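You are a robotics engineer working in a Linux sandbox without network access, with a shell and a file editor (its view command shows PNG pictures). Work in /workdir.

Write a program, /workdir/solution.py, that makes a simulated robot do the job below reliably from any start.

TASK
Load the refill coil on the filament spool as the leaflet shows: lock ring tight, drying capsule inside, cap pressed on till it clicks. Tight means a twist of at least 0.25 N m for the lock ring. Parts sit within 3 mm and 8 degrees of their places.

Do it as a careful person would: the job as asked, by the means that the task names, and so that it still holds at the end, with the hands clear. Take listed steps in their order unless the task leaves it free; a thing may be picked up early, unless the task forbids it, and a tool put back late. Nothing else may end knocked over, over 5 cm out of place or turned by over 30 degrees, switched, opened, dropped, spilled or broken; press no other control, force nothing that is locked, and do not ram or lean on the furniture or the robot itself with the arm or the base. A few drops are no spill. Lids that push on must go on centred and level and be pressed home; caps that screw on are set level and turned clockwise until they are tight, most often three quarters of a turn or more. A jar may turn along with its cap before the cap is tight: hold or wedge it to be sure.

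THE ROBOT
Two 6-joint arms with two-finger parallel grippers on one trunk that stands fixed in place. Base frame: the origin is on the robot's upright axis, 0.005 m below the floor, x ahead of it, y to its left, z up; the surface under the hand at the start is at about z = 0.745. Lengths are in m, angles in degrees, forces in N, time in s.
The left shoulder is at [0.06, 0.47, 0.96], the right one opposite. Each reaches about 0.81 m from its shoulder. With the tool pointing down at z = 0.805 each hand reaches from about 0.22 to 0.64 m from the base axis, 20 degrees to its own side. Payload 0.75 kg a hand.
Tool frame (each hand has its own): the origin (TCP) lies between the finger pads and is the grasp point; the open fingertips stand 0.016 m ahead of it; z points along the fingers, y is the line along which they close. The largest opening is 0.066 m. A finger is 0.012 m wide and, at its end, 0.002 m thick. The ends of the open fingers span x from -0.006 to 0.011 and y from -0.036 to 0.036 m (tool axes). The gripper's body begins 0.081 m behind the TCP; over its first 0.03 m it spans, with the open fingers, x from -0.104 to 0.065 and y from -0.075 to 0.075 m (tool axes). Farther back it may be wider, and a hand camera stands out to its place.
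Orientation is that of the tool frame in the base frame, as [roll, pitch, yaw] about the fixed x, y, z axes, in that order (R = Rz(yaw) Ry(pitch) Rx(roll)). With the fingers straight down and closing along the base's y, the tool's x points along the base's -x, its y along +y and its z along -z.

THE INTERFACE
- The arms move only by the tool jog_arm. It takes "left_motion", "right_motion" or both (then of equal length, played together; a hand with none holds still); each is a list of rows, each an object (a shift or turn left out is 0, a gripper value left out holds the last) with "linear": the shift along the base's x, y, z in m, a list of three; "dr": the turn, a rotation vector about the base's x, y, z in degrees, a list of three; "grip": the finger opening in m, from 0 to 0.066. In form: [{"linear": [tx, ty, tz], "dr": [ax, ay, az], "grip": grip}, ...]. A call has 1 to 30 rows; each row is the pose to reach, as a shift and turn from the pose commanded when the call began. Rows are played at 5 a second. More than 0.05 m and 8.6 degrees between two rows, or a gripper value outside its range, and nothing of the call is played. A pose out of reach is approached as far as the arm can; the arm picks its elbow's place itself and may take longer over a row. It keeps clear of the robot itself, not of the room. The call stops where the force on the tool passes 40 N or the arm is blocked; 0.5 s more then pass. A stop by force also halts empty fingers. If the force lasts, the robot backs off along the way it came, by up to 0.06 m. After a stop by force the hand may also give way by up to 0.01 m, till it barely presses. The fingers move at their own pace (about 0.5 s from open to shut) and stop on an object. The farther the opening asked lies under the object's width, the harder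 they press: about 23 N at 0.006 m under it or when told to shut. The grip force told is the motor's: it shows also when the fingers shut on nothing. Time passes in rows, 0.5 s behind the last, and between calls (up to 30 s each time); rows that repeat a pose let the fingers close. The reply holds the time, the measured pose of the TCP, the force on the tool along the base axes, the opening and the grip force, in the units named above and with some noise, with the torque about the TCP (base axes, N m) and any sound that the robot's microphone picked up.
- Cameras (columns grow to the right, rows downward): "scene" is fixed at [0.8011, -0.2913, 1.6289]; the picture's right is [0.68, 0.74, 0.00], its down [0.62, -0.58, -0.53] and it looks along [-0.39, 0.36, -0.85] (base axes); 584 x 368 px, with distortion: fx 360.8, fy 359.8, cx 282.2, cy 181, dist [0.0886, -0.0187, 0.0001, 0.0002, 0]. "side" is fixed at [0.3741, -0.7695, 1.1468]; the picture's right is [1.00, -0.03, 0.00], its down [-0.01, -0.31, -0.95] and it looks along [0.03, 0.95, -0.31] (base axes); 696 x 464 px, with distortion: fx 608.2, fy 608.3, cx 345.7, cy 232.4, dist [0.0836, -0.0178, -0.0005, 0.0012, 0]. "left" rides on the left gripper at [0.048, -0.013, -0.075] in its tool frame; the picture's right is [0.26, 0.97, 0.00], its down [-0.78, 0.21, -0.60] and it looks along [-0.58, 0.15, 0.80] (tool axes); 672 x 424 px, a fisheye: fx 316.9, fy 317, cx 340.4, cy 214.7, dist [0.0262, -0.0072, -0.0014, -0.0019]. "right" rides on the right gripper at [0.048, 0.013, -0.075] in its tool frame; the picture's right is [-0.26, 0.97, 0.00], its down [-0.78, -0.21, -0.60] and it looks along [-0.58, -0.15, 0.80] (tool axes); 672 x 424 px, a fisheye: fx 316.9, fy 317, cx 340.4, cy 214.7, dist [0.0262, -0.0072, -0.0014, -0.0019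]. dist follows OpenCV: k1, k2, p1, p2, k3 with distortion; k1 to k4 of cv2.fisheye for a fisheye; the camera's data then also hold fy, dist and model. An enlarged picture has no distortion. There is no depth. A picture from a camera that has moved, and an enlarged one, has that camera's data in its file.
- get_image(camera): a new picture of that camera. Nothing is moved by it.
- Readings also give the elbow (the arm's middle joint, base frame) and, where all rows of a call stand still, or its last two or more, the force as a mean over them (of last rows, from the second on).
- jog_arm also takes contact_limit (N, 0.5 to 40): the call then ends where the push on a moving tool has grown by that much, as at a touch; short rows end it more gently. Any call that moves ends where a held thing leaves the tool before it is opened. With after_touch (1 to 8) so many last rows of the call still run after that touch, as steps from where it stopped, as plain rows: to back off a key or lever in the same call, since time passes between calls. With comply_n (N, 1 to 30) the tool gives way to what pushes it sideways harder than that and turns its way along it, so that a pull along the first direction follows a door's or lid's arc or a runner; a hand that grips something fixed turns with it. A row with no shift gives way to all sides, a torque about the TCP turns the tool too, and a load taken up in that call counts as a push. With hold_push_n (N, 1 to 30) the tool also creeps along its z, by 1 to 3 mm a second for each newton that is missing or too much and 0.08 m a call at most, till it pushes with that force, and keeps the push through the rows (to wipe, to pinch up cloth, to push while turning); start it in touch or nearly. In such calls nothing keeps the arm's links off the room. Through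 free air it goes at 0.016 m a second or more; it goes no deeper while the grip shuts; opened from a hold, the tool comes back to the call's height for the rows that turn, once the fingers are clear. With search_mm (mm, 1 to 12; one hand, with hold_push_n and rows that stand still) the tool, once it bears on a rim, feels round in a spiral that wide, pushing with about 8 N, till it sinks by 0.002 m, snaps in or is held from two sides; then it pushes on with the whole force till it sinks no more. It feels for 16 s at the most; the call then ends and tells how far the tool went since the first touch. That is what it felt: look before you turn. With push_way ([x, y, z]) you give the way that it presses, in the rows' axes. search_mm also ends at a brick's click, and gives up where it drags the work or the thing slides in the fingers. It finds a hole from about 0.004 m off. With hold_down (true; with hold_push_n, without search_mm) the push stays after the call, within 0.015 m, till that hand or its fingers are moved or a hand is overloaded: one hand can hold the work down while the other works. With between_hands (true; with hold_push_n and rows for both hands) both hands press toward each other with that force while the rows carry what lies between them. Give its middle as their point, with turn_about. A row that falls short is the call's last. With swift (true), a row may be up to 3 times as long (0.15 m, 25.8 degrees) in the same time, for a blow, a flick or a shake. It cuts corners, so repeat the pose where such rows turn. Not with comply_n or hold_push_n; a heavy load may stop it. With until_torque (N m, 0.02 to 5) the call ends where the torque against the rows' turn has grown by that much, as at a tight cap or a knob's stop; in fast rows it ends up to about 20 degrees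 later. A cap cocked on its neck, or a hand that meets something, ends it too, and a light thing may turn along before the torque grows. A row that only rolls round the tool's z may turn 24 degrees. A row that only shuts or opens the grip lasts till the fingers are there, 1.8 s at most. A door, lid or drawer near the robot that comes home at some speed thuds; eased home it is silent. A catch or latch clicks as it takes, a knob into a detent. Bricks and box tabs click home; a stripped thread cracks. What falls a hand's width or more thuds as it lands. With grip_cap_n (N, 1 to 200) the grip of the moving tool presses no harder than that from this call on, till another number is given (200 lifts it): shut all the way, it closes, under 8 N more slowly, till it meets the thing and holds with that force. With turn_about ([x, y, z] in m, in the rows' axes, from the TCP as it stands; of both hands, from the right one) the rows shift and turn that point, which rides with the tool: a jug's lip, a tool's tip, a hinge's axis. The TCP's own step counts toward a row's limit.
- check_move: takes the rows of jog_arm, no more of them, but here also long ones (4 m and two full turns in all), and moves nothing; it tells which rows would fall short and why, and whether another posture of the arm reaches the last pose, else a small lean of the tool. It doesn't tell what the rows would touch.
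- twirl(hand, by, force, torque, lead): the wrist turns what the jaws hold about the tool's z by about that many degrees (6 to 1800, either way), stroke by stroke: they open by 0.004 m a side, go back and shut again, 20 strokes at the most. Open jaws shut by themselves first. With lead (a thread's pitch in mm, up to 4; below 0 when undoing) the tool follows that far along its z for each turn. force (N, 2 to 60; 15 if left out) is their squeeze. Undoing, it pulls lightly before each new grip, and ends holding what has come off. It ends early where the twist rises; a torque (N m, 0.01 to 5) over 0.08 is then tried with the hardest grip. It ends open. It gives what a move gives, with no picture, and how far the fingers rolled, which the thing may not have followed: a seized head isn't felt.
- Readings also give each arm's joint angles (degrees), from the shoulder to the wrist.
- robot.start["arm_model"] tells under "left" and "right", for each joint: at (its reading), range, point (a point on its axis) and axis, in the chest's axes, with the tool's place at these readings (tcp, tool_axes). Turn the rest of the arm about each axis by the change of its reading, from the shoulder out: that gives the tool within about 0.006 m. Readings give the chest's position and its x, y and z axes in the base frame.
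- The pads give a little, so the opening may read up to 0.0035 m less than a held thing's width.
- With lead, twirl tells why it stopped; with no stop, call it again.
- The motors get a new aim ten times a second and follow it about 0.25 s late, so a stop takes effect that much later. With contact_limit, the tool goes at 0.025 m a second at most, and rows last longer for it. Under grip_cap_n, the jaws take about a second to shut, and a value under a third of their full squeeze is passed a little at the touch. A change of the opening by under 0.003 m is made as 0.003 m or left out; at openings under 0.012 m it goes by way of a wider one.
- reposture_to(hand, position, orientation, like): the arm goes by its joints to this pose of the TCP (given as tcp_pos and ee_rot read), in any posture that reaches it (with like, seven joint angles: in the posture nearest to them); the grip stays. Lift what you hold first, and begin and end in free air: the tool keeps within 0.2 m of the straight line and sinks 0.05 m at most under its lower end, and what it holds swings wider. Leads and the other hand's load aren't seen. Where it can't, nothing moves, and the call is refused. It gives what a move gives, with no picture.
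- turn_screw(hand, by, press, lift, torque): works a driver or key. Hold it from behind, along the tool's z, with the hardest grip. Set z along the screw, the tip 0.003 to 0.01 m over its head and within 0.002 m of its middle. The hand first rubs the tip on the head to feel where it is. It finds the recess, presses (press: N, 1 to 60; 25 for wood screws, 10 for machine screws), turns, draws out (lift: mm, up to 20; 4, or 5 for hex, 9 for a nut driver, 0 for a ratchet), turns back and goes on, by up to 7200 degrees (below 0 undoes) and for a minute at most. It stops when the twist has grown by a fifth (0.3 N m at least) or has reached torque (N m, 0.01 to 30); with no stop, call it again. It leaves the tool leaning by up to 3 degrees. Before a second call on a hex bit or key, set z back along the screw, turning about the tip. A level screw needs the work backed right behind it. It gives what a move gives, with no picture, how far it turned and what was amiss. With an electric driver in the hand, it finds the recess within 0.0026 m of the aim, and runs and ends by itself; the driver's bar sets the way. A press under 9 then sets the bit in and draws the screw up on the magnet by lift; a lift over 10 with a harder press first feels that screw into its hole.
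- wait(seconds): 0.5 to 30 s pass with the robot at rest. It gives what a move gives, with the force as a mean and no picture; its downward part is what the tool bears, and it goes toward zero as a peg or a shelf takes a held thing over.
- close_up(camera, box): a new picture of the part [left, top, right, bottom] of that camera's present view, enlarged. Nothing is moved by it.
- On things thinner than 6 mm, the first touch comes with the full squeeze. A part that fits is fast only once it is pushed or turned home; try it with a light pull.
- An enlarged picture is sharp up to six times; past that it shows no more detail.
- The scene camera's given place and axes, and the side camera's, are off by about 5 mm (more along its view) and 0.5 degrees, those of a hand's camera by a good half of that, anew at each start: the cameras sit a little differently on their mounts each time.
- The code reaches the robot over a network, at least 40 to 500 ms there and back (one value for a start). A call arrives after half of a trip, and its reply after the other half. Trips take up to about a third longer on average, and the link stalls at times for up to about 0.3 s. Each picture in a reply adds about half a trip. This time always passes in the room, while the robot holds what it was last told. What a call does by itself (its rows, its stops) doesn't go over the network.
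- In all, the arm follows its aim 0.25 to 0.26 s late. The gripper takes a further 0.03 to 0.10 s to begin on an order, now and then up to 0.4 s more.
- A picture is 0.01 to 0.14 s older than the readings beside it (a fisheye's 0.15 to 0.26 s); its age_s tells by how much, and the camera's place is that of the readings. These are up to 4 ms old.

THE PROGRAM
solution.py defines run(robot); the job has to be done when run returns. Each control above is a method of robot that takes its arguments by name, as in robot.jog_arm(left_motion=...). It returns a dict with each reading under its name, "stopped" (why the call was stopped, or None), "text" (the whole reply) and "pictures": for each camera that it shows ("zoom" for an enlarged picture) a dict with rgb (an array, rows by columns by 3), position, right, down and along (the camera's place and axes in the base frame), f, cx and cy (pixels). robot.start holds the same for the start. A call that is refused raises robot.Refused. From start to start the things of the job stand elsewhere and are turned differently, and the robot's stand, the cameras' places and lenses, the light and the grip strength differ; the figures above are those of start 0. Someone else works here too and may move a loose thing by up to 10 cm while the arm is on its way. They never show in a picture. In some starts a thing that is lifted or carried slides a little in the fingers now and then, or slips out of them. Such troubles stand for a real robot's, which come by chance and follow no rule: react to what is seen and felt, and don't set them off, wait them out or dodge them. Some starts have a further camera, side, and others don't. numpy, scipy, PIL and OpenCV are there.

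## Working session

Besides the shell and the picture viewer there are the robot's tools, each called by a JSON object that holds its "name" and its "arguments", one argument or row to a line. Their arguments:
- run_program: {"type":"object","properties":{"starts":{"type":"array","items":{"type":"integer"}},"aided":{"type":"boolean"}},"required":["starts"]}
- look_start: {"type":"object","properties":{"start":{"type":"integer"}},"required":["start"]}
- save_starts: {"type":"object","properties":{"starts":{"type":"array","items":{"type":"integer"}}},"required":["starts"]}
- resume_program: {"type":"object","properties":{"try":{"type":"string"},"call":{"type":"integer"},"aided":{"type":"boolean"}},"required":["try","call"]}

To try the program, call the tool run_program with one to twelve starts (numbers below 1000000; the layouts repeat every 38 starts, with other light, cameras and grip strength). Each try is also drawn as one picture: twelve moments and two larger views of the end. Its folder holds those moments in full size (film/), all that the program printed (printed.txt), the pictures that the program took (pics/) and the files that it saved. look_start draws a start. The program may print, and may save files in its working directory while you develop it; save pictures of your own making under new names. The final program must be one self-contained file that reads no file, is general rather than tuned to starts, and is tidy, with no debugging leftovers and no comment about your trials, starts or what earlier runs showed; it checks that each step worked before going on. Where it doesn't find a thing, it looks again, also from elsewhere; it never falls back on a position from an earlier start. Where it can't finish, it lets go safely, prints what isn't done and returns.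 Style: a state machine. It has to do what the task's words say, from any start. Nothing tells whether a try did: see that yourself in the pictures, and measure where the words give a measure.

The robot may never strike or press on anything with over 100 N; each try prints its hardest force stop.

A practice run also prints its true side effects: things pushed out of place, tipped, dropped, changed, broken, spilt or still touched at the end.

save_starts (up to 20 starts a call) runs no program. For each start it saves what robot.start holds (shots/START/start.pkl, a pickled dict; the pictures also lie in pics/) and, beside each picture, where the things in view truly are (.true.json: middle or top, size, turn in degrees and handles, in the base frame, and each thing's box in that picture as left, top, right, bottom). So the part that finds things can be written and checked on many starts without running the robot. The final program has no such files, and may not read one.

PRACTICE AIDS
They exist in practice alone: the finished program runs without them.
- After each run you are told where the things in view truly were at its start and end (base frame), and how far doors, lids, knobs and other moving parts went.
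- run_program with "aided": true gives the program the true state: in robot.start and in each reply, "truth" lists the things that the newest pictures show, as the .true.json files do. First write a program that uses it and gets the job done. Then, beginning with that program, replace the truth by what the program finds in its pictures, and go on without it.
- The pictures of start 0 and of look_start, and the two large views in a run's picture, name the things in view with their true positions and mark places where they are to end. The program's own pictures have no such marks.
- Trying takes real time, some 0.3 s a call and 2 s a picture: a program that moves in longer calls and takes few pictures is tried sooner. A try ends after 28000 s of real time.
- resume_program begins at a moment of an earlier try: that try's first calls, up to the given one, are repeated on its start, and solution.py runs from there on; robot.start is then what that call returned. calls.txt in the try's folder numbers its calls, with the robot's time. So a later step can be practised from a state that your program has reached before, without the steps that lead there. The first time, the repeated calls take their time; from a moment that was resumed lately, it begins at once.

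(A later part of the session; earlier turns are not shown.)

```bash
cd /workdir && ls && wc -l src/*.py && cat src/a_base.py src/b_vision.py
```

```text
build.sh
dev.py
ed1.py
ed2.py
ed3.py
ed4.py
fake.py
fm.py
kin.py
lg.sh
lib.py
mont.py
pics
plot.py
rd.py
runs
shots
slides.py
solution.py
src
src_ctx3
start0
sub.py
t_cal.py
t_chk.py
t_chk2.py
t_col.py
t_col2.py
t_col3.py
t_dim.py
t_fing.py
t_fing2.py
t_fing3.py
t_fit.py
t_kp.py
t_kp2.py
t_plan.py
t_plan2.py
t_plan3.py
t_plan4.py
t_play.py
t_s2.py
t_search.py
t_stand.py
t_stem.py
tmp
zz_drop.py
zz_full.py
  119 src/a_base.py
  394 src/b_vision.py
   75 src/c_search.py
  270 src/d_arm.py
  258 src/e_plan.py
  227 src/f_bench.py
  525 src/g_job.py
   43 src/z_dev.py
   30 src/zz_exp.py
 1941 total
"""Loads a refill coil on the filament spool: coil, flange, lock ring, drying capsule, cap.

All parts are bodies of revolution. They are found by colour and outline, and measured by fitting
their edges in the hand cameras. The arms are steered joint by joint, allowing for their play.
A state machine (class Job) runs the steps and checks each one before the next.
"""
from contextlib import suppress
from dataclasses import dataclass

import cv2
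import numpy as np
from scipy import ndimage
from scipy.optimize import least_squares
from scipy.spatial.transform import Rotation

MM = 1e-3
DEG = np.pi / 180
X, Y, UP = np.eye(3)
FLAT = X + Y


class Setback(Exception):
    """A step did not go as it should."""


# ---------------------------------------------------------------------------------------------
# Geometry
# ---------------------------------------------------------------------------------------------

def norm(v):
    return np.linalg.norm(v, axis=-1)


def unit(v):
    return v / (norm(v)[..., None] + 1e-12)


def ramp(x, low, high):
    """0 at low, 1 at high, clipped beyond them."""
    return np.clip((x - low) / (high - low), 0, 1)


def turn(vector):
    return Rotation.from_rotvec(vector).as_matrix()


def turn_vector(matrix):
    return Rotation.from_matrix(matrix).as_rotvec()


def angle_between(a, b):
    return np.arctan2(norm(np.cross(a, b)), a @ b)


def swing(a, b):
    """The shortest turn that takes direction a to direction b."""
    axis = np.cross(a, b)
    if norm(axis) < 1e-9:
        axis = np.cross(a, X if abs(a[0]) < 0.9 else Y)
    return turn(unit(axis) * angle_between(a, b))


def spin(axis, angle):
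    """The turn, or the batch of turns, by angle about an axis."""
    return turn(np.multiply.outer(angle, axis))


def grid(*spans):
    return np.stack(np.meshgrid(*spans, indexing="ij"), -1).reshape(-1, len(spans))


class Pose:
    """A place p and axes R, or a batch of them.

    For a part, p is the middle of its foot and z its own axis.
    """

    def __init__(self, p=(0, 0, 0), R=None):
        self.p = np.array(p, float)
        self.R = np.eye(3) if R is None else np.array(R, float)

    def __matmul__(self, other):
        return Pose((self.R @ other.p[..., None])[..., 0] + self.p, self.R @ other.R)

    def __getitem__(self, index):
        return Pose(self.p[index], self.R[index])

    @staticmethod
    def batch(poses):
        return Pose(np.concatenate([pose.p.reshape(-1, 3) for pose in poses]),
                    np.concatenate([pose.R.reshape(-1, 3, 3) for pose in poses]))

    @property
    def axis(self):
        return self.R[..., 2]

    def inverse(self):
        return Pose(-self.R.T @ self.p, self.R.T)

    def apply(self, points):
        place = self.p[:, None] if self.p.ndim > 1 else self.p
        return np.asarray(points, float) @ np.swapaxes(self.R, -1, -2) + place

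    def local(self, points):
        return (np.asarray(points, float) - self.p) @ self.R

    def at(self, height):
        return self.p + height * self.axis

    def shifted(self, shift):
        return Pose(self.p + shift, self.R)

    def turned(self, R, about):
        return Pose(R @ (self.p - about) + about, R @ self.R)

    def toward(self, other, share):
        """The pose, or the batch of poses, that share of the way to the other one."""
        return Pose(self.p + np.multiply.outer(share, other.p - self.p),
                    spin(turn_vector(other.R @ self.R.T), share) @ self.R)


# ---------------------------------------------------------------------------------------------
# Pictures
# ---------------------------------------------------------------------------------------------

NOTHING, DARK, PALE, GREEN, BLUE, ORANGE, YELLOW, CARD = range(8)


def sample(image, uv):
    """Bilinear look-up at pixel places uv, an array of shape (rows, columns, 2)."""
    return cv2.remap(image, uv.astype(np.float32), None, cv2.INTER_LINEAR,
                     borderMode=cv2.BORDER_REPLICATE)


def chroma(rgb):
    """Red over green, blue over green and brightness, all as logarithms."""
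    logs = np.log(rgb + np.float32(8))
    return logs[..., 0] - logs[..., 1], logs[..., 2] - logs[..., 1], logs.mean(-1)


def leaning(rgb, colour):
    """A measure that is higher on a thing of this colour than on what lies round it."""
    red, blue, light = chroma(rgb)
    if colour == DARK:
        return -2 * np.hypot(red, blue) - 0.6 * light
    if colour == PALE:
        return -2 * np.hypot(red, blue) + 0.6 * light
    weights = {GREEN: (-1.3, -0.7), BLUE: (-0.5, 1), ORANGE: (1, -0.3), YELLOW: (-1.2, -1),
               CARD: (1.3, 0.5)}[colour]
    return weights[0] * red + weights[1] * blue


class View:
    """A picture with the pose of its camera (x right, y down, z along the view)."""

    def __init__(self, picture):
        self.rgb = cv2.GaussianBlur(np.asarray(picture["rgb"], np.float32), (0, 0), 0.7)
        self.size = np.array(self.rgb.shape[1::-1])
        axes = np.column_stack([picture[k] for k in ("right", "down", "along")])
        self.pose = Pose(picture["position"], Rotation.from_matrix(axes).as_matrix())
        self.focal = np.array([picture["f"], picture.get("fy", picture["f"])], float)
        self.middle = np.array([picture["cx"], picture["cy"]], float) - 0.5
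        self.model = picture.get("model")
        self.dist = picture.get("dist")
        self.clear = np.ones(self.rgb.shape[:2], np.uint8)

    def project(self, points):
        seen = self.pose.local(points)
        if self.model == "fisheye":
            off = norm(seen[..., :2]) + 1e-12
            angle = np.minimum(np.arctan2(off, seen[..., 2]), 1.5)
            bent = angle * np.polyval(np.r_[self.dist[::-1], 1], angle ** 2)
            flat = seen[..., :2] * (bent / off)[..., None]
        else:
            flat = seen[..., :2] / np.maximum(seen[..., 2:], 1e-3)
            if self.model == "radial":
                k1, k2, p1, p2 = self.dist[:4]
                r2 = np.minimum((flat ** 2).sum(-1, keepdims=True), 2)
                skew = np.array([p2, p1])
                flat = flat * (1 + k1 * r2 + k2 * r2 ** 2 + 2 * flat @ skew[:, None]) + r2 * skew
        return flat * self.focal + self.middle

    def shows(self, uv, margin=3):
        """Which pixel places lie in the picture and are not covered by the robot's fingers."""
        inside = np.all((uv >= margin) & (uv <= self.size - 1 - margin), axis=-1)
        at = np.clip(uv, 0, self.size - 1).astype(int)
        return inside & (self.clear[at[..., 1], at[..., 0]] > 0)

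    def box_round(self, points):
        """The part of the picture that holds these points, if it is worth enlarging."""
        uv = self.project(points)
        low = np.maximum(np.floor(uv.min(0)), 0)
        high = np.minimum(np.ceil(uv.max(0)), self.size)
        worth = np.all(high - low >= 16) and np.all(high - low <= self.size[1])
        return [int(v) for v in (*low, *high)] if worth else None

    def cover(self, corners):
        """Marks the picture of a convex body as covered."""
        ways = np.linspace(0, 1, 9)[:, None, None, None]
        points = (corners[:, None] * ways + corners[None] * (1 - ways)).reshape(-1, 3)
        points = points[self.pose.local(points)[:, 2] > 5 * MM]
        if len(points) > 2:
            outline = cv2.convexHull(np.clip(self.project(points), -2e4, 2e4).astype(np.int32))
            cv2.fillConvexPoly(self.clear, outline, 0)


def take_picture(robot, camera, box=None):
    if box is None:
        return View(robot.get_image(camera=camera)["pictures"][camera])
    return View(robot.close_up(camera=camera, box=box)["pictures"]["zoom"])


# ---------------------------------------------------------------------------------------------
# Shapes and their edges
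# ---------------------------------------------------------------------------------------------

@dataclass
class Edges:
    """Points on the visible edges of a shape, with the colours to either side."""
    points: np.ndarray
    along: np.ndarray
    inward: np.ndarray
    inner: np.ndarray
    outer: np.ndarray


class Turned:
    """A body of revolution.

    Each outline runs anticlockwise through corners (radius, height, colour of the next side),
    in millimetres.
    """
    CELL = 0.2 * MM
    MARCH = np.cumsum(np.linspace(0.7, 3.5, 70)) * MM

    def __init__(self, *outlines):
        self.outlines = [np.array(o, float) for o in outlines]
        self.radius, self.height = np.vstack(self.outlines)[:, :2].max(0) * MM
        self.bottom = np.vstack(self.outlines)[:, 1].min() * MM
        self.pivot = UP * (self.bottom + self.height) / 2
        cells = (np.array([self.height, self.radius]) / self.CELL).astype(int) + 4
        self.section = np.zeros(cells, np.uint8)
        for outline in self.outlines:
            corners = np.round(outline[:, :2] * MM / self.CELL + (0, 1)).astype(np.int32)
            cv2.fillPoly(self.section, [corners], int(outline[0, 2]))
        solid = np.pad(self.section > 0, ((0, 0), (1, 0)), mode="edge")
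        self.section[~ndimage.binary_erosion(solid, np.ones((3, 3)))[:, 1:]] = NOTHING

    def with_parts(self, parts):
        """This body with others set on its axis, each given as (shape, height)."""
        return Turned(*self.outlines, *[outline + (0, height / MM, 0) for shape, height in parts
                                        for outline in shape.outlines])

    def hull(self, margin=0):
        """Points on the two rims of a cylinder round the body."""
        out = spin(UP, np.arange(12) * 30 * DEG)[..., 0] * (self.radius + margin)
        return np.vstack([out + UP * (self.bottom - margin), out + UP * (self.height + margin)])

    def colour_at(self, points):
        row = np.round(points[..., 2] / self.CELL).astype(int) + 1
        column = np.round(norm(points[..., :2]) / self.CELL).astype(int)
        rows, columns = self.section.shape
        return self.section[np.clip(row, 0, rows - 1), np.minimum(column, columns - 1)]

    def first_hit(self, points, ways):
        """The colour that each ray meets first."""
        met = self.colour_at(points[:, None] + ways[:, None] * self.MARCH[:, None])
        return met[np.arange(len(met)), (met > 0).argmax(1)]

    def rim_edges(self, outline, eye, step):
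        """Edges along the corners of one outline."""
        for i, (radius, height, colour) in enumerate(outline * (MM, MM, 1)):
            if radius == 0:
                continue
            before = unit(outline[i, :2] - outline[i - 1, :2])
            after = unit(outline[(i + 1) % len(outline), :2] - outline[i, :2])
            angles = np.linspace(0, 2 * np.pi, int(np.clip(6.3 * radius / step, 16, 140)), False)
            out = np.column_stack([np.cos(angles), np.sin(angles), 0 * angles])
            points = radius * out + height * UP
            sight = unit(eye - points)
            facing = [((side[1] * out - side[0] * UP) * sight).sum(1) for side in (before, after)]
            second = facing[1] > facing[0]
            inward = np.where(second[:, None], after[0] * out + after[1] * UP,
                              -before[0] * out - before[1] * UP)
            keep = np.maximum(*facing) > 0
            inner = np.where(second, colour, outline[i - 1, 2])
            yield [a[keep] for a in (points, np.cross(UP, out), inward, inner)]

    def wall_edges(self, outline, eye, step):
        """Edges where the line of sight grazes the outer walls of one outline."""
        for (radius, low, colour), (next_radius, high, _) in zip(
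                outline * (MM, MM, 1), np.roll(outline, -1, 0) * MM):
            if radius != next_radius or high - low < 5 * MM or radius >= norm(eye[:2]):
                continue
            heights = np.linspace(low + MM, high - MM, int(np.clip((high - low) / step, 3, 40)))
            for side in (-1, 1):
                angle = np.arctan2(eye[1], eye[0]) + side * np.arccos(radius / norm(eye[:2]))
                out = np.tile([np.cos(angle), np.sin(angle), 0], (len(heights), 1))
                yield [radius * out + heights[:, None] * UP, 0 * out + UP, -out,
                       np.full(len(heights), colour)]

    def edges(self, eye, step):
        pieces = [piece for outline in self.outlines for kind in (self.rim_edges, self.wall_edges)
                  for piece in kind(outline, eye, step)]
        points, along, inward, inner = [np.concatenate(a) for a in zip(*pieces)]
        keep = self.first_hit(points, unit(eye - points)) == NOTHING
        points, along, inward, inner = [a[keep] for a in (points, along, inward, inner)]
        away = unit(points - eye)
        aside = unit(np.cross(away, along))
        aside *= -np.sign((aside * inward).sum(1))[:, None]
        outer = self.first_hit(points + 0.6 * MM * aside - MM * away, away)
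        return Edges(points, along, -aside, inner.astype(int), outer)


def outline(colour, *corners):
    return [(radius, height, colour) for radius, height in corners]


def tube(colour, inner, outer, low, high):
    return outline(colour, (inner, low), (outer, low), (outer, high), (inner, high))


WHEEL = Turned(
    tube(DARK, 63.8, 75, 0, 4),
    outline(DARK, (15, 0), (40.7, 0), (40.7, 4), (34.2, 4), (34.2, 11.8), (31.2, 14.8), (15, 14.8)))
STEM = Turned(outline(PALE, (9.55, 14.8), (14.95, 14.8), (14.95, 76.6), (12.05, 76.6),
                      (12.05, 82.7), (10.85, 84), (9.55, 84)))
SPOOL = WHEEL.with_parts([(STEM, 0)])
COIL = Turned(tube(GREEN, 37.8, 70, 0, 40), tube(CARD, 34.9, 37.8, 0, 40))
FLANGE = Turned(
    tube(DARK, 63.9, 75, 8, 12),
    outline(DARK, (15.7, 0), (32, 0), (34, 2), (34, 8), (40.75, 8), (40.75, 12), (24.9, 12),
            (24.9, 24), (15.7, 24)))
RING = Turned(tube(BLUE, 15.4, 26.5, 0, 14))
CAPSULE = Turned(outline(ORANGE, (0, 0), (7.3, 0), (9, 1.7), (9, 50), (0, 50)),
                 outline(PALE, (0, 50), (9, 50), (9, 66.3), (7.3, 68), (0, 68)))
CAP = Turned(outline(YELLOW, (12.4, 0), (18, 0), (18, 24.6), (16, 26.7), (0, 26.7), (0, 23),
                     (12.4, 23)))
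HOLDER = Turned(tube(CARD, 0, 40, 0, 16))     # all that the capsule's holder may hide


class Fingers:
    """A hand's two fingers at some opening, in its tool frame."""
    # Straight edges that the hand's camera sees, in mm: ends, points on it, way into the finger.
    LINES = (((8.9, 2.9, 16), (15.2, 16.1, -15), 20, (-1, -1, 0)),
             ((9.5, 0.1, 17.1), (-0.5, 0, 16.7), 8, (0, 1, -1)),
             ((-1.2, 0.1, 16), (-12.4, 3.2, -15), 20, (0, 1, 0)))
    # Cross-sections in mm: x from, x to, y from, y to, z.
    SECTIONS = ((-1.5, 10, 0, 2.5, 17), (-19, 19, 4, 24, -28), (-27, 28, 5, 28, -43),
                (-27, 28, 6, 28, -60))
    pivot = UP * 16 * MM
    radius = 30 * MM

    def __init__(self, opening):
        self.opening = opening

    def placed(self, points, side):
        return (np.array(points) * MM + Y * self.opening / 2) * (1, side, 1)

    def edges(self, eye, step):
        pieces = []
        for side in (-1, 1):
            for start, end, count, inward in self.LINES:
                start, end = self.placed([start, end], side)
                points = start + np.linspace(0.15, 0.85, count)[:, None] * (end - start)
                pieces.append((points, 0 * points + unit(end - start),
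                               0 * points + np.multiply(inward, (1, side, 1))))
        points, along, inward = [np.vstack(a) for a in zip(*pieces)]
        return Edges(points, along, inward, np.full(len(points), DARK),
                     np.full(len(points), NOTHING))

    def pieces(self, margin=0):
        """The corners of the convex pieces that make up the fingers, grown by margin (mm)."""
        rims = [[(x, y, z + margin) for x in (x0 - margin, x1 + margin)
                 for y in (y0 - margin, y1 + margin)] for x0, x1, y0, y1, z in self.SECTIONS]
        return [self.placed(front + back, side) for side in (-1, 1)
                for front, back in zip(rims, rims[1:])]


# ---------------------------------------------------------------------------------------------
# Fitting a shape to the edges in pictures
# ---------------------------------------------------------------------------------------------

@dataclass
class Fit:
    pose: Pose
    support: float      # share of the expected edge points that were found
    count: int          # edge points found
    error: float        # of the position, in its worst direction
    lean_error: float

    @property
    def merit(self):
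        return self.count * self.support ** 2

    def good(self, support=0.45, count=40):
        return self.support >= support and self.count >= count


class Probes:
    """Short lines across a shape's expected edges in one view, and the edges found on them."""

    def __init__(self, view, shape, pose, reach, blockers):
        pivot = pose.apply(shape.pivot)
        scale = view.focal[0] / norm(pivot - view.pose.p)
        edges = shape.edges(pose.local(view.pose.p), 5 / scale)
        points = pose.apply(edges.points)
        keep = view.shows(view.project(points))
        for body, place in blockers:
            sight = unit(view.pose.p - points) @ place.R
            keep &= body.first_hit(place.local(points), sight) == NOTHING
        self.count = int(keep.sum())
        self.view = view  # DEV
        if not self.count:
            return
        self.points = points = points[keep]
        self.uv = uv = view.project(points)
        along = unit(view.project(points + 1e-4 * edges.along[keep] @ pose.R.T) - uv)
        inward = view.project(points + 1e-4 * edges.inward[keep] @ pose.R.T) - uv
        across = along[:, ::-1] * (1, -1)
        across *= -np.sign((across * inward).sum(1))[:, None]
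        self.across = across
        moves = [0 * points + e for e in np.eye(3)] + [np.cross(e, points - pivot)
                                                       for e in np.eye(3)]
        self.slopes = np.column_stack(
            [((view.project(points + 1e-5 * move) - uv) * across).sum(1) / 1e-5 for move in moves])
        self.reach = int(np.clip(reach * scale, 3, 110))
        self.strength = self.measure(view, along, edges.inner[keep], edges.outer[keep])

    def measure(self, view, along, inner, outer):
        """How well each place on each probe looks like the edge that is sought, from 0 to 1."""
        steps = np.arange(-self.reach - 3, self.reach + 4)
        places = self.uv[:, None] + steps[:, None] * self.across[:, None]
        strips = [sample(view.rgb, places + k * along[:, None]) for k in (-2, -1, 0, 1, 2)]
        rgb = sum(strips) / len(strips)
        light = rgb[:, 3:-3].mean(-1) + 30
        self.change = change = norm(rgb[:, 4:-2] - rgb[:, 2:-4])
        askew = norm(strips[3] - strips[1])[:, 3:-3]
        contrast = change / light
        strength = contrast ** 2 / (contrast ** 2 + 0.07 ** 2) * ramp(askew / (change + 1), 0.9, 0.4)
        for colour in np.unique(inner[inner != outer]):
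            rows = (inner == colour) & (outer != colour)
            measure = leaning(rgb[rows], colour)
            strength[rows] *= 0.15 + 0.85 * ramp(measure[:, :-6] - measure[:, 6:], -0.03, 0.25)
        strength[inner == outer] *= 0.6
        peak = change >= ndimage.maximum_filter1d(change, 3, axis=1)
        peak[:, [0, -1]] = False
        return strength * peak * view.shows(places[:, 3:-3])

    def peaks(self, most=6):
        """The offsets in pixels and the strengths of the best edges on each probe."""
        best = np.argsort(-self.strength, axis=1)[:, :most]
        rows = np.arange(self.count)[:, None]
        at = np.clip(best, 1, 2 * self.reach - 1)
        left, here, right = (self.change[rows, at + k] for k in (-1, 0, 1))
        between = np.clip((right - left) / np.maximum(4 * here - 2 * left - 2 * right, 1e-6), -1, 1)
        return best + between - self.reach, self.strength[rows, best]


def best_guess(slopes, offsets, strengths, slack, spread, rng):
    """The small move that lays the most probes on an edge, out of many drawn at random."""
    odds = strengths.ravel() ** 2 + 1e-9
    rows, columns = np.divmod(rng.choice(odds.size, (500, 5), p=odds / odds.sum()),
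                              strengths.shape[1])
    drawn = slopes[rows] * spread
    noise = np.eye(5) * (0.5 * slack[rows][:, None]) ** 2
    noise[::2, 3:, 3:] *= 1e6
    pulls = np.linalg.solve(drawn @ drawn.transpose(0, 2, 1) + noise,
                            offsets[rows, columns][..., None])
    moves = np.vstack([np.zeros(6), (drawn * pulls).sum(1)])
    some = rng.permutation(len(slopes))[:250]
    miss = (offsets[some] - ((moves * spread) @ slopes[some].T)[..., None]) / slack[some, None]
    scores = (strengths[some] / (1 + miss ** 2) ** 2).max(-1).mean(-1)
    return moves[np.argmax(scores * np.exp(-0.008 * (moves ** 2).sum(1)))] * spread


def fit(shape, views, guess, spread, lean, blockers=()):
    """Fits a shape's pose to the views, from a guess that is good to about spread and lean."""
    rng = np.random.default_rng(0)
    prior = np.r_[np.broadcast_to(spread, 3), [lean] * 3]
    first = 2.5 * np.max(spread) + 2 * lean * shape.radius
    pose = guess
    for share in (1, 0.6, 0.3, 0.12, 0, 0):
        probes = [Probes(view, shape, pose, first * share, blockers) for view in views]
        probes = [p for p in probes if p.count]
        if sum(p.count for p in probes) < 12:
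            return Fit(guess, 0, 0, np.max(spread), lean)
        slopes = np.vstack([p.slopes for p in probes])
        offsets, strengths = [np.vstack(a) for a in zip(*[p.peaks() for p in probes])]
        slack = np.concatenate([np.full(p.count, 1.3 + 0.06 * p.reach) for p in probes])
        pivot = pose.apply(shape.pivot)
        drift = np.r_[pivot - guess.apply(shape.pivot), turn_vector(pose.R @ guess.R.T)]
        move = np.zeros(6)
        if share:
            spreads = prior * np.repeat([share ** 0.5, share ** 0.3], 3)
            move = best_guess(slopes, offsets, strengths, slack, spreads, rng)
        rows = np.arange(len(slopes))
        for _ in range(6):
            miss = (offsets - (slopes @ move)[:, None]) / slack[:, None]
            weights = strengths / (1 + miss ** 2) ** 2
            best = weights.argmax(1)
            weight = weights[rows, best] / slack ** 2
            stiffness = (slopes.T * weight) @ slopes + np.diag(prior ** -2)
            move = np.linalg.solve(
                stiffness, (slopes.T * weight) @ offsets[rows, best] - drift / prior ** 2)
        pose = pose.turned(turn(move[3:]), pivot).shifted(move[:3])
    found = (np.abs(miss[rows, best]) < 1.3) & (strengths[rows, best] > 0.2)
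    doubt = np.linalg.inv(stiffness)
    level = pose.R[:, :2]
    result = Fit(pose, found.mean(), int(found.sum()), np.linalg.eigvalsh(doubt[:3, :3])[-1] ** 0.5,
                 np.linalg.eigvalsh(level.T @ doubt[3:, 3:] @ level)[-1] ** 0.5)
    result.debug = (probes, found, offsets[rows, best], slopes @ move)  # DEV
    return result
```

```bash
cd /workdir && cat src/c_search.py src/d_arm.py
```

```text
# ---------------------------------------------------------------------------------------------
# Finding things
# ---------------------------------------------------------------------------------------------

MAP_CELL = 2.5 * MM
MAP = np.stack(np.meshgrid(np.arange(0.12, 0.85, MAP_CELL), np.arange(-0.7, 0.7, MAP_CELL), [0],
                           indexing="ij"), -1)[:, :, 0]


def likeness(rgb, colour):
    """How much each pixel looks like this colour, from 0 to 1."""
    red, blue, _ = chroma(rgb)
    if colour == GREEN:
        return ramp(red, -0.05, -0.25) * ramp(blue, 0, -0.2)
    if colour == BLUE:
        return ramp(blue - red, 0.25, 0.6) * ramp(blue, 0.1, 0.3)
    if colour == YELLOW:
        return ramp(-blue - 2 * red, 0.1, 0.5) * ramp(red, -0.15, -0.03) * ramp(blue, -0.3, -0.6)
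    if colour == ORANGE:
        return ramp(red, 0.35, 0.6) * ramp(blue, -0.1, -0.4)
    return ramp(np.hypot(red, blue), 0.33, 0.13)


def likely_places(views, shape, colour, level):
    """The places on a level where the views show a patch like this thing, the best first."""
    total, count = 0, 0
    for view in views:
        uv = view.project(MAP + UP * level)
        shown = view.shows(uv)
        total, count = total + shown * sample(likeness(view.rgb, colour), uv), count + shown
    off = norm(grid(range(-40, 41), range(-40, 41))).reshape(81, 81) * MAP_CELL
    inside = (shape.section == colour).any(0).take((off / shape.CELL).astype(int), mode="clip")
    outside = np.abs(off - max(shape.radius + 15 * MM, 45 * MM)) < 8 * MM
    score = cv2.filter2D(total / np.maximum(count, 1), -1,
                         inside / inside.sum() - outside / outside.sum())
    peaks = (score > 0.12) & (score == ndimage.maximum_filter(score, 31))
    return MAP[peaks][np.argsort(-score[peaks])]


def resting(shape, place, lean=0, heading=0):
    """The pose of a shape that rests on a place with its axis leaning that way."""
    R = spin(UP, heading) @ spin(Y, lean)
    rise = abs(np.cos(lean)) * shape.pivot[2] + np.sin(lean) * shape.radius
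    return Pose(place + rise * UP - R @ shape.pivot, R)


def squared(pose):
    """The same pose of a body of revolution, with its y axis level."""
    axis = pose.axis
    return Pose(pose.p, spin(UP, np.arctan2(axis[1], axis[0])) @ spin(Y, angle_between(axis, UP)))


class SceneCamera:
    def __init__(self, robot):
        self.robot = robot
        self.whole = View(robot.start["pictures"]["scene"])

    def look(self, at=None):
        """The camera's whole view, or a close one of these points."""
        return take_picture(self.robot, "scene", None if at is None else self.whole.box_round(at))


class Lookout:
    """A camera at rest, the scene's or a parked hand's, with the shift that sets its place right."""

    def __init__(self, camera):
        self.camera = camera
        self.shift = np.zeros(3)

    def look(self, at=None):
        view = self.camera.look(None if at is None else at - self.shift)
        view.pose = view.pose.shifted(self.shift)
        return view


# ---------------------------------------------------------------------------------------------
# Arms
# ---------------------------------------------------------------------------------------------

WIDE_OPEN = 66 * MM


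class Chain:
    """The links and joints of one arm."""
    UPPER_ARM, FOREARM, HAND = 0.30585, 0.3, 0.1997
    ELBOW_SET = 11.227 * DEG
    LOWEST = np.array([-150, -90, 28, -150, 11, -155]) * DEG
    HIGHEST = np.array([150, 64, 168, 150, 118, 155]) * DEG

    def __init__(self, shoulder):
        self.shoulder = np.array(shoulder, float)

    def links(self, q):
        """The joints' axes, a point on each axis, and the tool's pose."""
        waist = spin(UP, q[0])
        forearm = waist @ spin(Y, q[1] + q[2])
        rolled = forearm @ spin(UP, q[3])
        R = rolled @ spin(Y, q[4]) @ spin(UP, q[5])
        elbow = self.shoulder + self.UPPER_ARM * waist @ spin(Y, q[1] + self.ELBOW_SET)[:, 2]
        wrist = elbow + self.FOREARM * forearm[:, 2]
        axes = np.array([UP, waist[:, 1], waist[:, 1], forearm[:, 2], rolled[:, 1], R[:, 2]])
        points = np.array([self.shoulder, self.shoulder, elbow, wrist, wrist, wrist])
        return axes, points, Pose(wrist + self.HAND * R[:, 2], R)

    def tool(self, q):
        return self.links(q)[2]

    def slopes(self, q, point):
        """How a point that rides with the tool shifts and turns as each joint turns."""
        axes, points, _ = self.links(q)
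        return np.hstack([np.cross(axes, point - points), axes]).T

    def overhang(self, q):
        """How far out from the shoulder the wrist is."""
        return (self.UPPER_ARM * np.sin(q[1] + self.ELBOW_SET)
                + self.FOREARM * np.sin(q[1] + q[2]))

    def joints(self, tool):
        """The joint angles for a tool pose, or for a batch of them."""
        wrist = tool.at(-self.HAND) - self.shoulder
        upper, fore = self.UPPER_ARM, self.FOREARM
        bend = np.arccos(np.clip((norm(wrist) ** 2 - upper ** 2 - fore ** 2) / (2 * upper * fore),
                                 -1, 1))
        waist = np.arctan2(wrist[..., 1], wrist[..., 0])
        shoulder = (np.arctan2(norm(wrist[..., :2]), wrist[..., 2])
                    - np.arctan2(fore * np.sin(bend), upper + fore * np.cos(bend)))
        W = spin(Y, -shoulder - bend) @ spin(UP, -waist) @ tool.R
        return np.stack([waist, shoulder - self.ELBOW_SET, bend + self.ELBOW_SET,
                         np.arctan2(W[..., 1, 2], W[..., 0, 2]),
                         np.arccos(np.clip(W[..., 2, 2], -1, 1)),
                         np.arctan2(W[..., 2, 1], -W[..., 2, 0])], axis=-1)

    def room(self, q):
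        """How far the joint nearest to the end of its working range is from that end."""
        return np.minimum(q - self.LOWEST, self.HIGHEST - q).min(-1)


def eased(rows):
    """Shares of a way for so many rows, with a gentle start and a gentler end."""
    time = np.arange(1, rows + 1) / rows
    return 1 - (1 - time ** 1.7) ** 2


class Arm:
    """One arm with its gripper and camera.

    Joint angles and tool poses are the true ones: the readings plus the offsets that were
    measured with the camera. Each joint trails its aim by a lag that depends on the way it last
    moved; the aims allow for it, and each free move measures it anew.
    """
    STIFFNESS = np.array([150, 290, 270, 100, 170, 10])     # N m for each radian
    LEAST_MOVE = np.array([0.02, 0.02, 0.05, 1, 0.8, 1]) * DEG
    LEARNING = np.array([0.15, 0.4, 0.3, 0.05, 0.08, 0.05])
    LIFTS = 1.96                                            # N m of load on the shoulder
    LEEWAY = np.array([0.15 * MM, 0.15 * MM, 0.8 * MM, 0.7 * DEG, 0.7 * DEG, 2 * DEG])

    def __init__(self, robot, side):
        self.robot, self.side = robot, side
        mirror = 1 if side == "right" else -1
        self.signs = np.array([mirror, 1, 1, mirror, 1, mirror])
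        self.chain = Chain((0.06, -0.47 * mirror, 0.96))
        self.rest = Pose(self.chain.shoulder + (0.32, 0.04 * mirror, 0.07),
                         spin(UP, mirror * 65 * DEG) @ spin(Y, 140 * DEG))
        self.offsets = np.zeros(6)
        self.mount = Pose()
        self.extra_lag = np.zeros((3, 6))
        self.load, self.load_point = 0, np.zeros(3)     # upward force on a point of the tool
        self.clicks = 0
        self.note(robot.start)
        self.aim = self.read.copy()
        self.aim_known = False
        self.grip = WIDE_OPEN
        self.camera = View(robot.start["pictures"][side])
        self.camera.pose = self.tool.inverse() @ self.camera.pose

    def note(self, reply):
        """Takes the readings from a reply."""
        def reading(name):
            return np.array(reply[f"{self.side}_{name}"], float)

        angles = np.delete(reading("joint angles"), 2) * self.signs * DEG
        place = self.chain.tool(angles).p
        slopes = self.chain.slopes(angles, place)[:3]
        self.read = angles + slopes.T @ np.linalg.solve(slopes @ slopes.T + 0.003 * np.eye(3),
                                                        reading("tcp_pos") - place)
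        self.opening = float(reading("grip_width"))
        self.force = reading("mean force" if f"{self.side}_mean force" in reply else "force")
        self.torque = reading("ft_torque")
        self.clicks += any(line.startswith("heard") and ("snap" in line or "click" in line)
                           for line in reply["text"].splitlines())

    @property
    def q(self):
        return self.read + self.offsets

    @property
    def tool(self):
        return self.chain.tool(self.q)

    def lag(self, q, ways):
        """By how much each joint stands off its aim after moving these ways."""
        overhang = max(self.chain.overhang(q), 0.15)
        sag = np.array([0, 3 * overhang - 0.24, 0.47, 0, 0.08, 0.02])
        play = np.array([0.1, 1.6 * overhang, 0.28, 0.12, 0.1, 0.06])
        torques = self.load * self.chain.slopes(q, self.chain.tool(q).apply(self.load_point))[2]
        return ((sag - ways * play) * DEG + torques / self.STIFFNESS
                + self.extra_lag[ways, np.arange(6)])

    def paced(self, aims):
        """The aims, with more of them put in where a step is too long for one row."""
        steps = [self.aim]
        for aim in aims:
            start, end = self.chain.tool(steps[-1]), self.chain.tool(aim)
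            rows = 1 + int(max(norm(end.p - start.p) / 0.04,
                               norm(turn_vector(end.R @ start.R.T)) / (7 * DEG)))
            steps.extend(np.linspace(steps[-1], aim, rows + 1)[1:])
        return steps[1:]

    def send(self, aims, **options):
        """Plays the aims as rows."""
        aims = self.paced(aims)
        for first in range(0, len(aims), 30):
            start = self.chain.tool(self.aim)
            poses = [self.chain.tool(aim) for aim in aims[first:first + 30]]
            rows = [{"linear": (pose.p - start.p).tolist(),
                     "dr": (turn_vector(pose.R @ start.R.T) / DEG).tolist(),
                     "grip": float(self.grip)} for pose in poses]
            reply = self.robot.jog_arm(**{f"{self.side}_motion": rows}, **options)
            self.note(reply)
            self.aim = aims[first + len(rows) - 1]
            dev_reply(self, reply)  # DEV
            if reply["stopped"] or "out of reach" in reply["text"]:
                self.aim, self.aim_known = self.read.copy(), False
                raise Setback(f"the {self.side} arm stopped: {reply['stopped'] or 'out of reach'}")

    def follow(self, path, free=True, **options):
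        """Moves through these joint angles, one row each; free tells that nothing is touched."""
        aims, start, last, ways = [], self.q, self.q, np.zeros(6, int)
        for q in path:
            moved = np.abs(q - last) > self.LEAST_MOVE
            ways = np.where(moved, np.sign(q - last), ways).astype(int)
            last = np.where(moved, q, last)
            aims.append(q - self.offsets - self.lag(q, ways))
        self.send(aims + 2 * aims[-1:], **options)
        if free:
            surprise = np.clip(self.q - path[-1], -0.5 * DEG, 0.5 * DEG)
            telling = np.abs(path[-1] - start) > 0.5 * DEG
            self.extra_lag[ways, np.arange(6)] += self.LEARNING * surprise * telling
            self.extra_lag[0] = self.extra_lag[1:].mean(0)

    def renew_aim(self):
        """Sets the motors' aim outright, so that it is known again. Needs free air."""
        self.aim = self.read - self.lag(self.q, 0)
        pose = self.chain.tool(self.aim)
        angles = Rotation.from_matrix(pose.R).as_euler("xyz", degrees=True)
        self.note(self.robot.reposture_to(hand=self.side, position=pose.p.tolist(),
                                          orientation=angles.tolist()))
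        self.aim_known = True

    def travel(self, goal):
        """Goes through free air to a tool pose, by the joints, never lower than either end."""
        if not self.aim_known:
            self.renew_aim()
        start = self.q
        way = self.chain.joints(goal) - start
        poses = [self.chain.tool(start + share * way) for share in np.linspace(0, 1, 11)]
        pace = max(max(norm(b.p - a.p) / 0.022, norm(turn_vector(b.R @ a.R.T)) / (4 * DEG))
                   for a, b in zip(poses, poses[1:]))
        rows = 3 + int(max(10 * pace, np.abs(way).max() / (5 * DEG)))
        path = start + np.outer(eased(rows), way)
        for q in path:
            place = self.chain.tool(q).p
            dip = max(0, min(poses[0].p[2], goal.p[2]) - place[2])
            q[1] -= dip / norm((place - self.chain.shoulder)[:2])
        self.follow(path)

    def sparing(self, path, point):
        """The same move of a point on the tool, made with as few of the big joints as will do."""
        slopes = self.chain.slopes(path[-1], point) / self.LEEWAY[:, None]
        for resting in ([0, 1, 2], [0, 2], [1, 2], [0], [2]):
            moving = np.setdiff1d(np.arange(6), resting)
            change = np.zeros_like(path)
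            change[:, resting] = self.q[resting] - path[:, resting]
            change[:, moving] = -change @ slopes.T @ np.linalg.pinv(slopes[:, moving]).T
            if norm(change @ slopes.T).max() < 1:
                return path + change
        return path

    def glide(self, goal, speed=0.05, free=True, point=(0, 0, 0), **options):
        """Goes straight to a tool pose at about that speed, minding most this point of the tool."""
        start = self.tool
        turning = max(norm(turn_vector(goal.R @ start.R.T)),
                      np.abs(self.chain.joints(goal) - self.q).max())
        rows = 3 + int(max(5 * norm(goal.p - start.p) / speed, turning / (3.5 * DEG)))
        path = self.chain.joints(start.toward(goal, eased(rows)))
        self.follow(self.sparing(path, goal.apply(point)), free, **options)

    def rise_to(self, height):
        """Goes straight up, as far toward that height as the arm reaches."""
        steps = self.tool.shifted(np.outer(np.arange(0, height - self.tool.p[2], MM), UP))
        if len(steps.p) > 3:
            steps.R = np.tile(steps.R, (len(steps.p), 1, 1))
            reached = np.cumprod(self.chain.room(self.chain.joints(steps)) > -8 * DEG).sum()
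            self.glide(steps[max(reached - 1, 0)], 0.08, free=False)

    def burden(self, weight, place):
        """A weight at a place as a share of what the shoulder can lift. It can lower more."""
        return weight * norm((place - self.chain.shoulder) * FLAT) / self.LIFTS

    def way_in(self, weight, place):
        """The shift that brings a weight from a place to where the shoulder can lift it."""
        burden = self.burden(weight, place)
        return (self.chain.shoulder - place) * FLAT * (1 - 0.96 / burden if burden > 1 else 0)

    def tuck(self):
        """Brings a load up and in by the elbow and the wrist, to where the shoulder can lift it."""
        raised = self.q
        raised[2] = max(raised[2] - 22 * DEG, 26 * DEG)
        tucked = raised.copy()
        tucked[3:] = 0, np.pi - raised[1] - raised[2], raised[3] + raised[5]
        for goal in (raised, tucked):
            self.follow(self.q + np.outer(eased(18), goal - self.q), free=False)

    def park(self):
        if norm(self.tool.p - self.rest.p) > 0.02:
            self.grip = WIDE_OPEN
            self.travel(self.rest)

    def set_grip(self, opening, **options):
        self.grip = float(np.clip(opening, 0, WIDE_OPEN))
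        self.send([self.aim] * 4, **options)

    def look(self, at=None):
        """A view from the hand's camera: the whole one, or a close one of these points."""
        box = None if at is None else self.camera.box_round((self.tool @ self.mount).local(at))
        view = take_picture(self.robot, self.side, box)
        view.pose = self.tool @ self.mount @ self.chain.tool(self.read).inverse() @ view.pose
        self.hide_fingers(view)
        return view

    def hide_fingers(self, view):
        for piece in Fingers(self.opening).pieces(margin=1):
            view.cover(self.tool.apply(piece))
```

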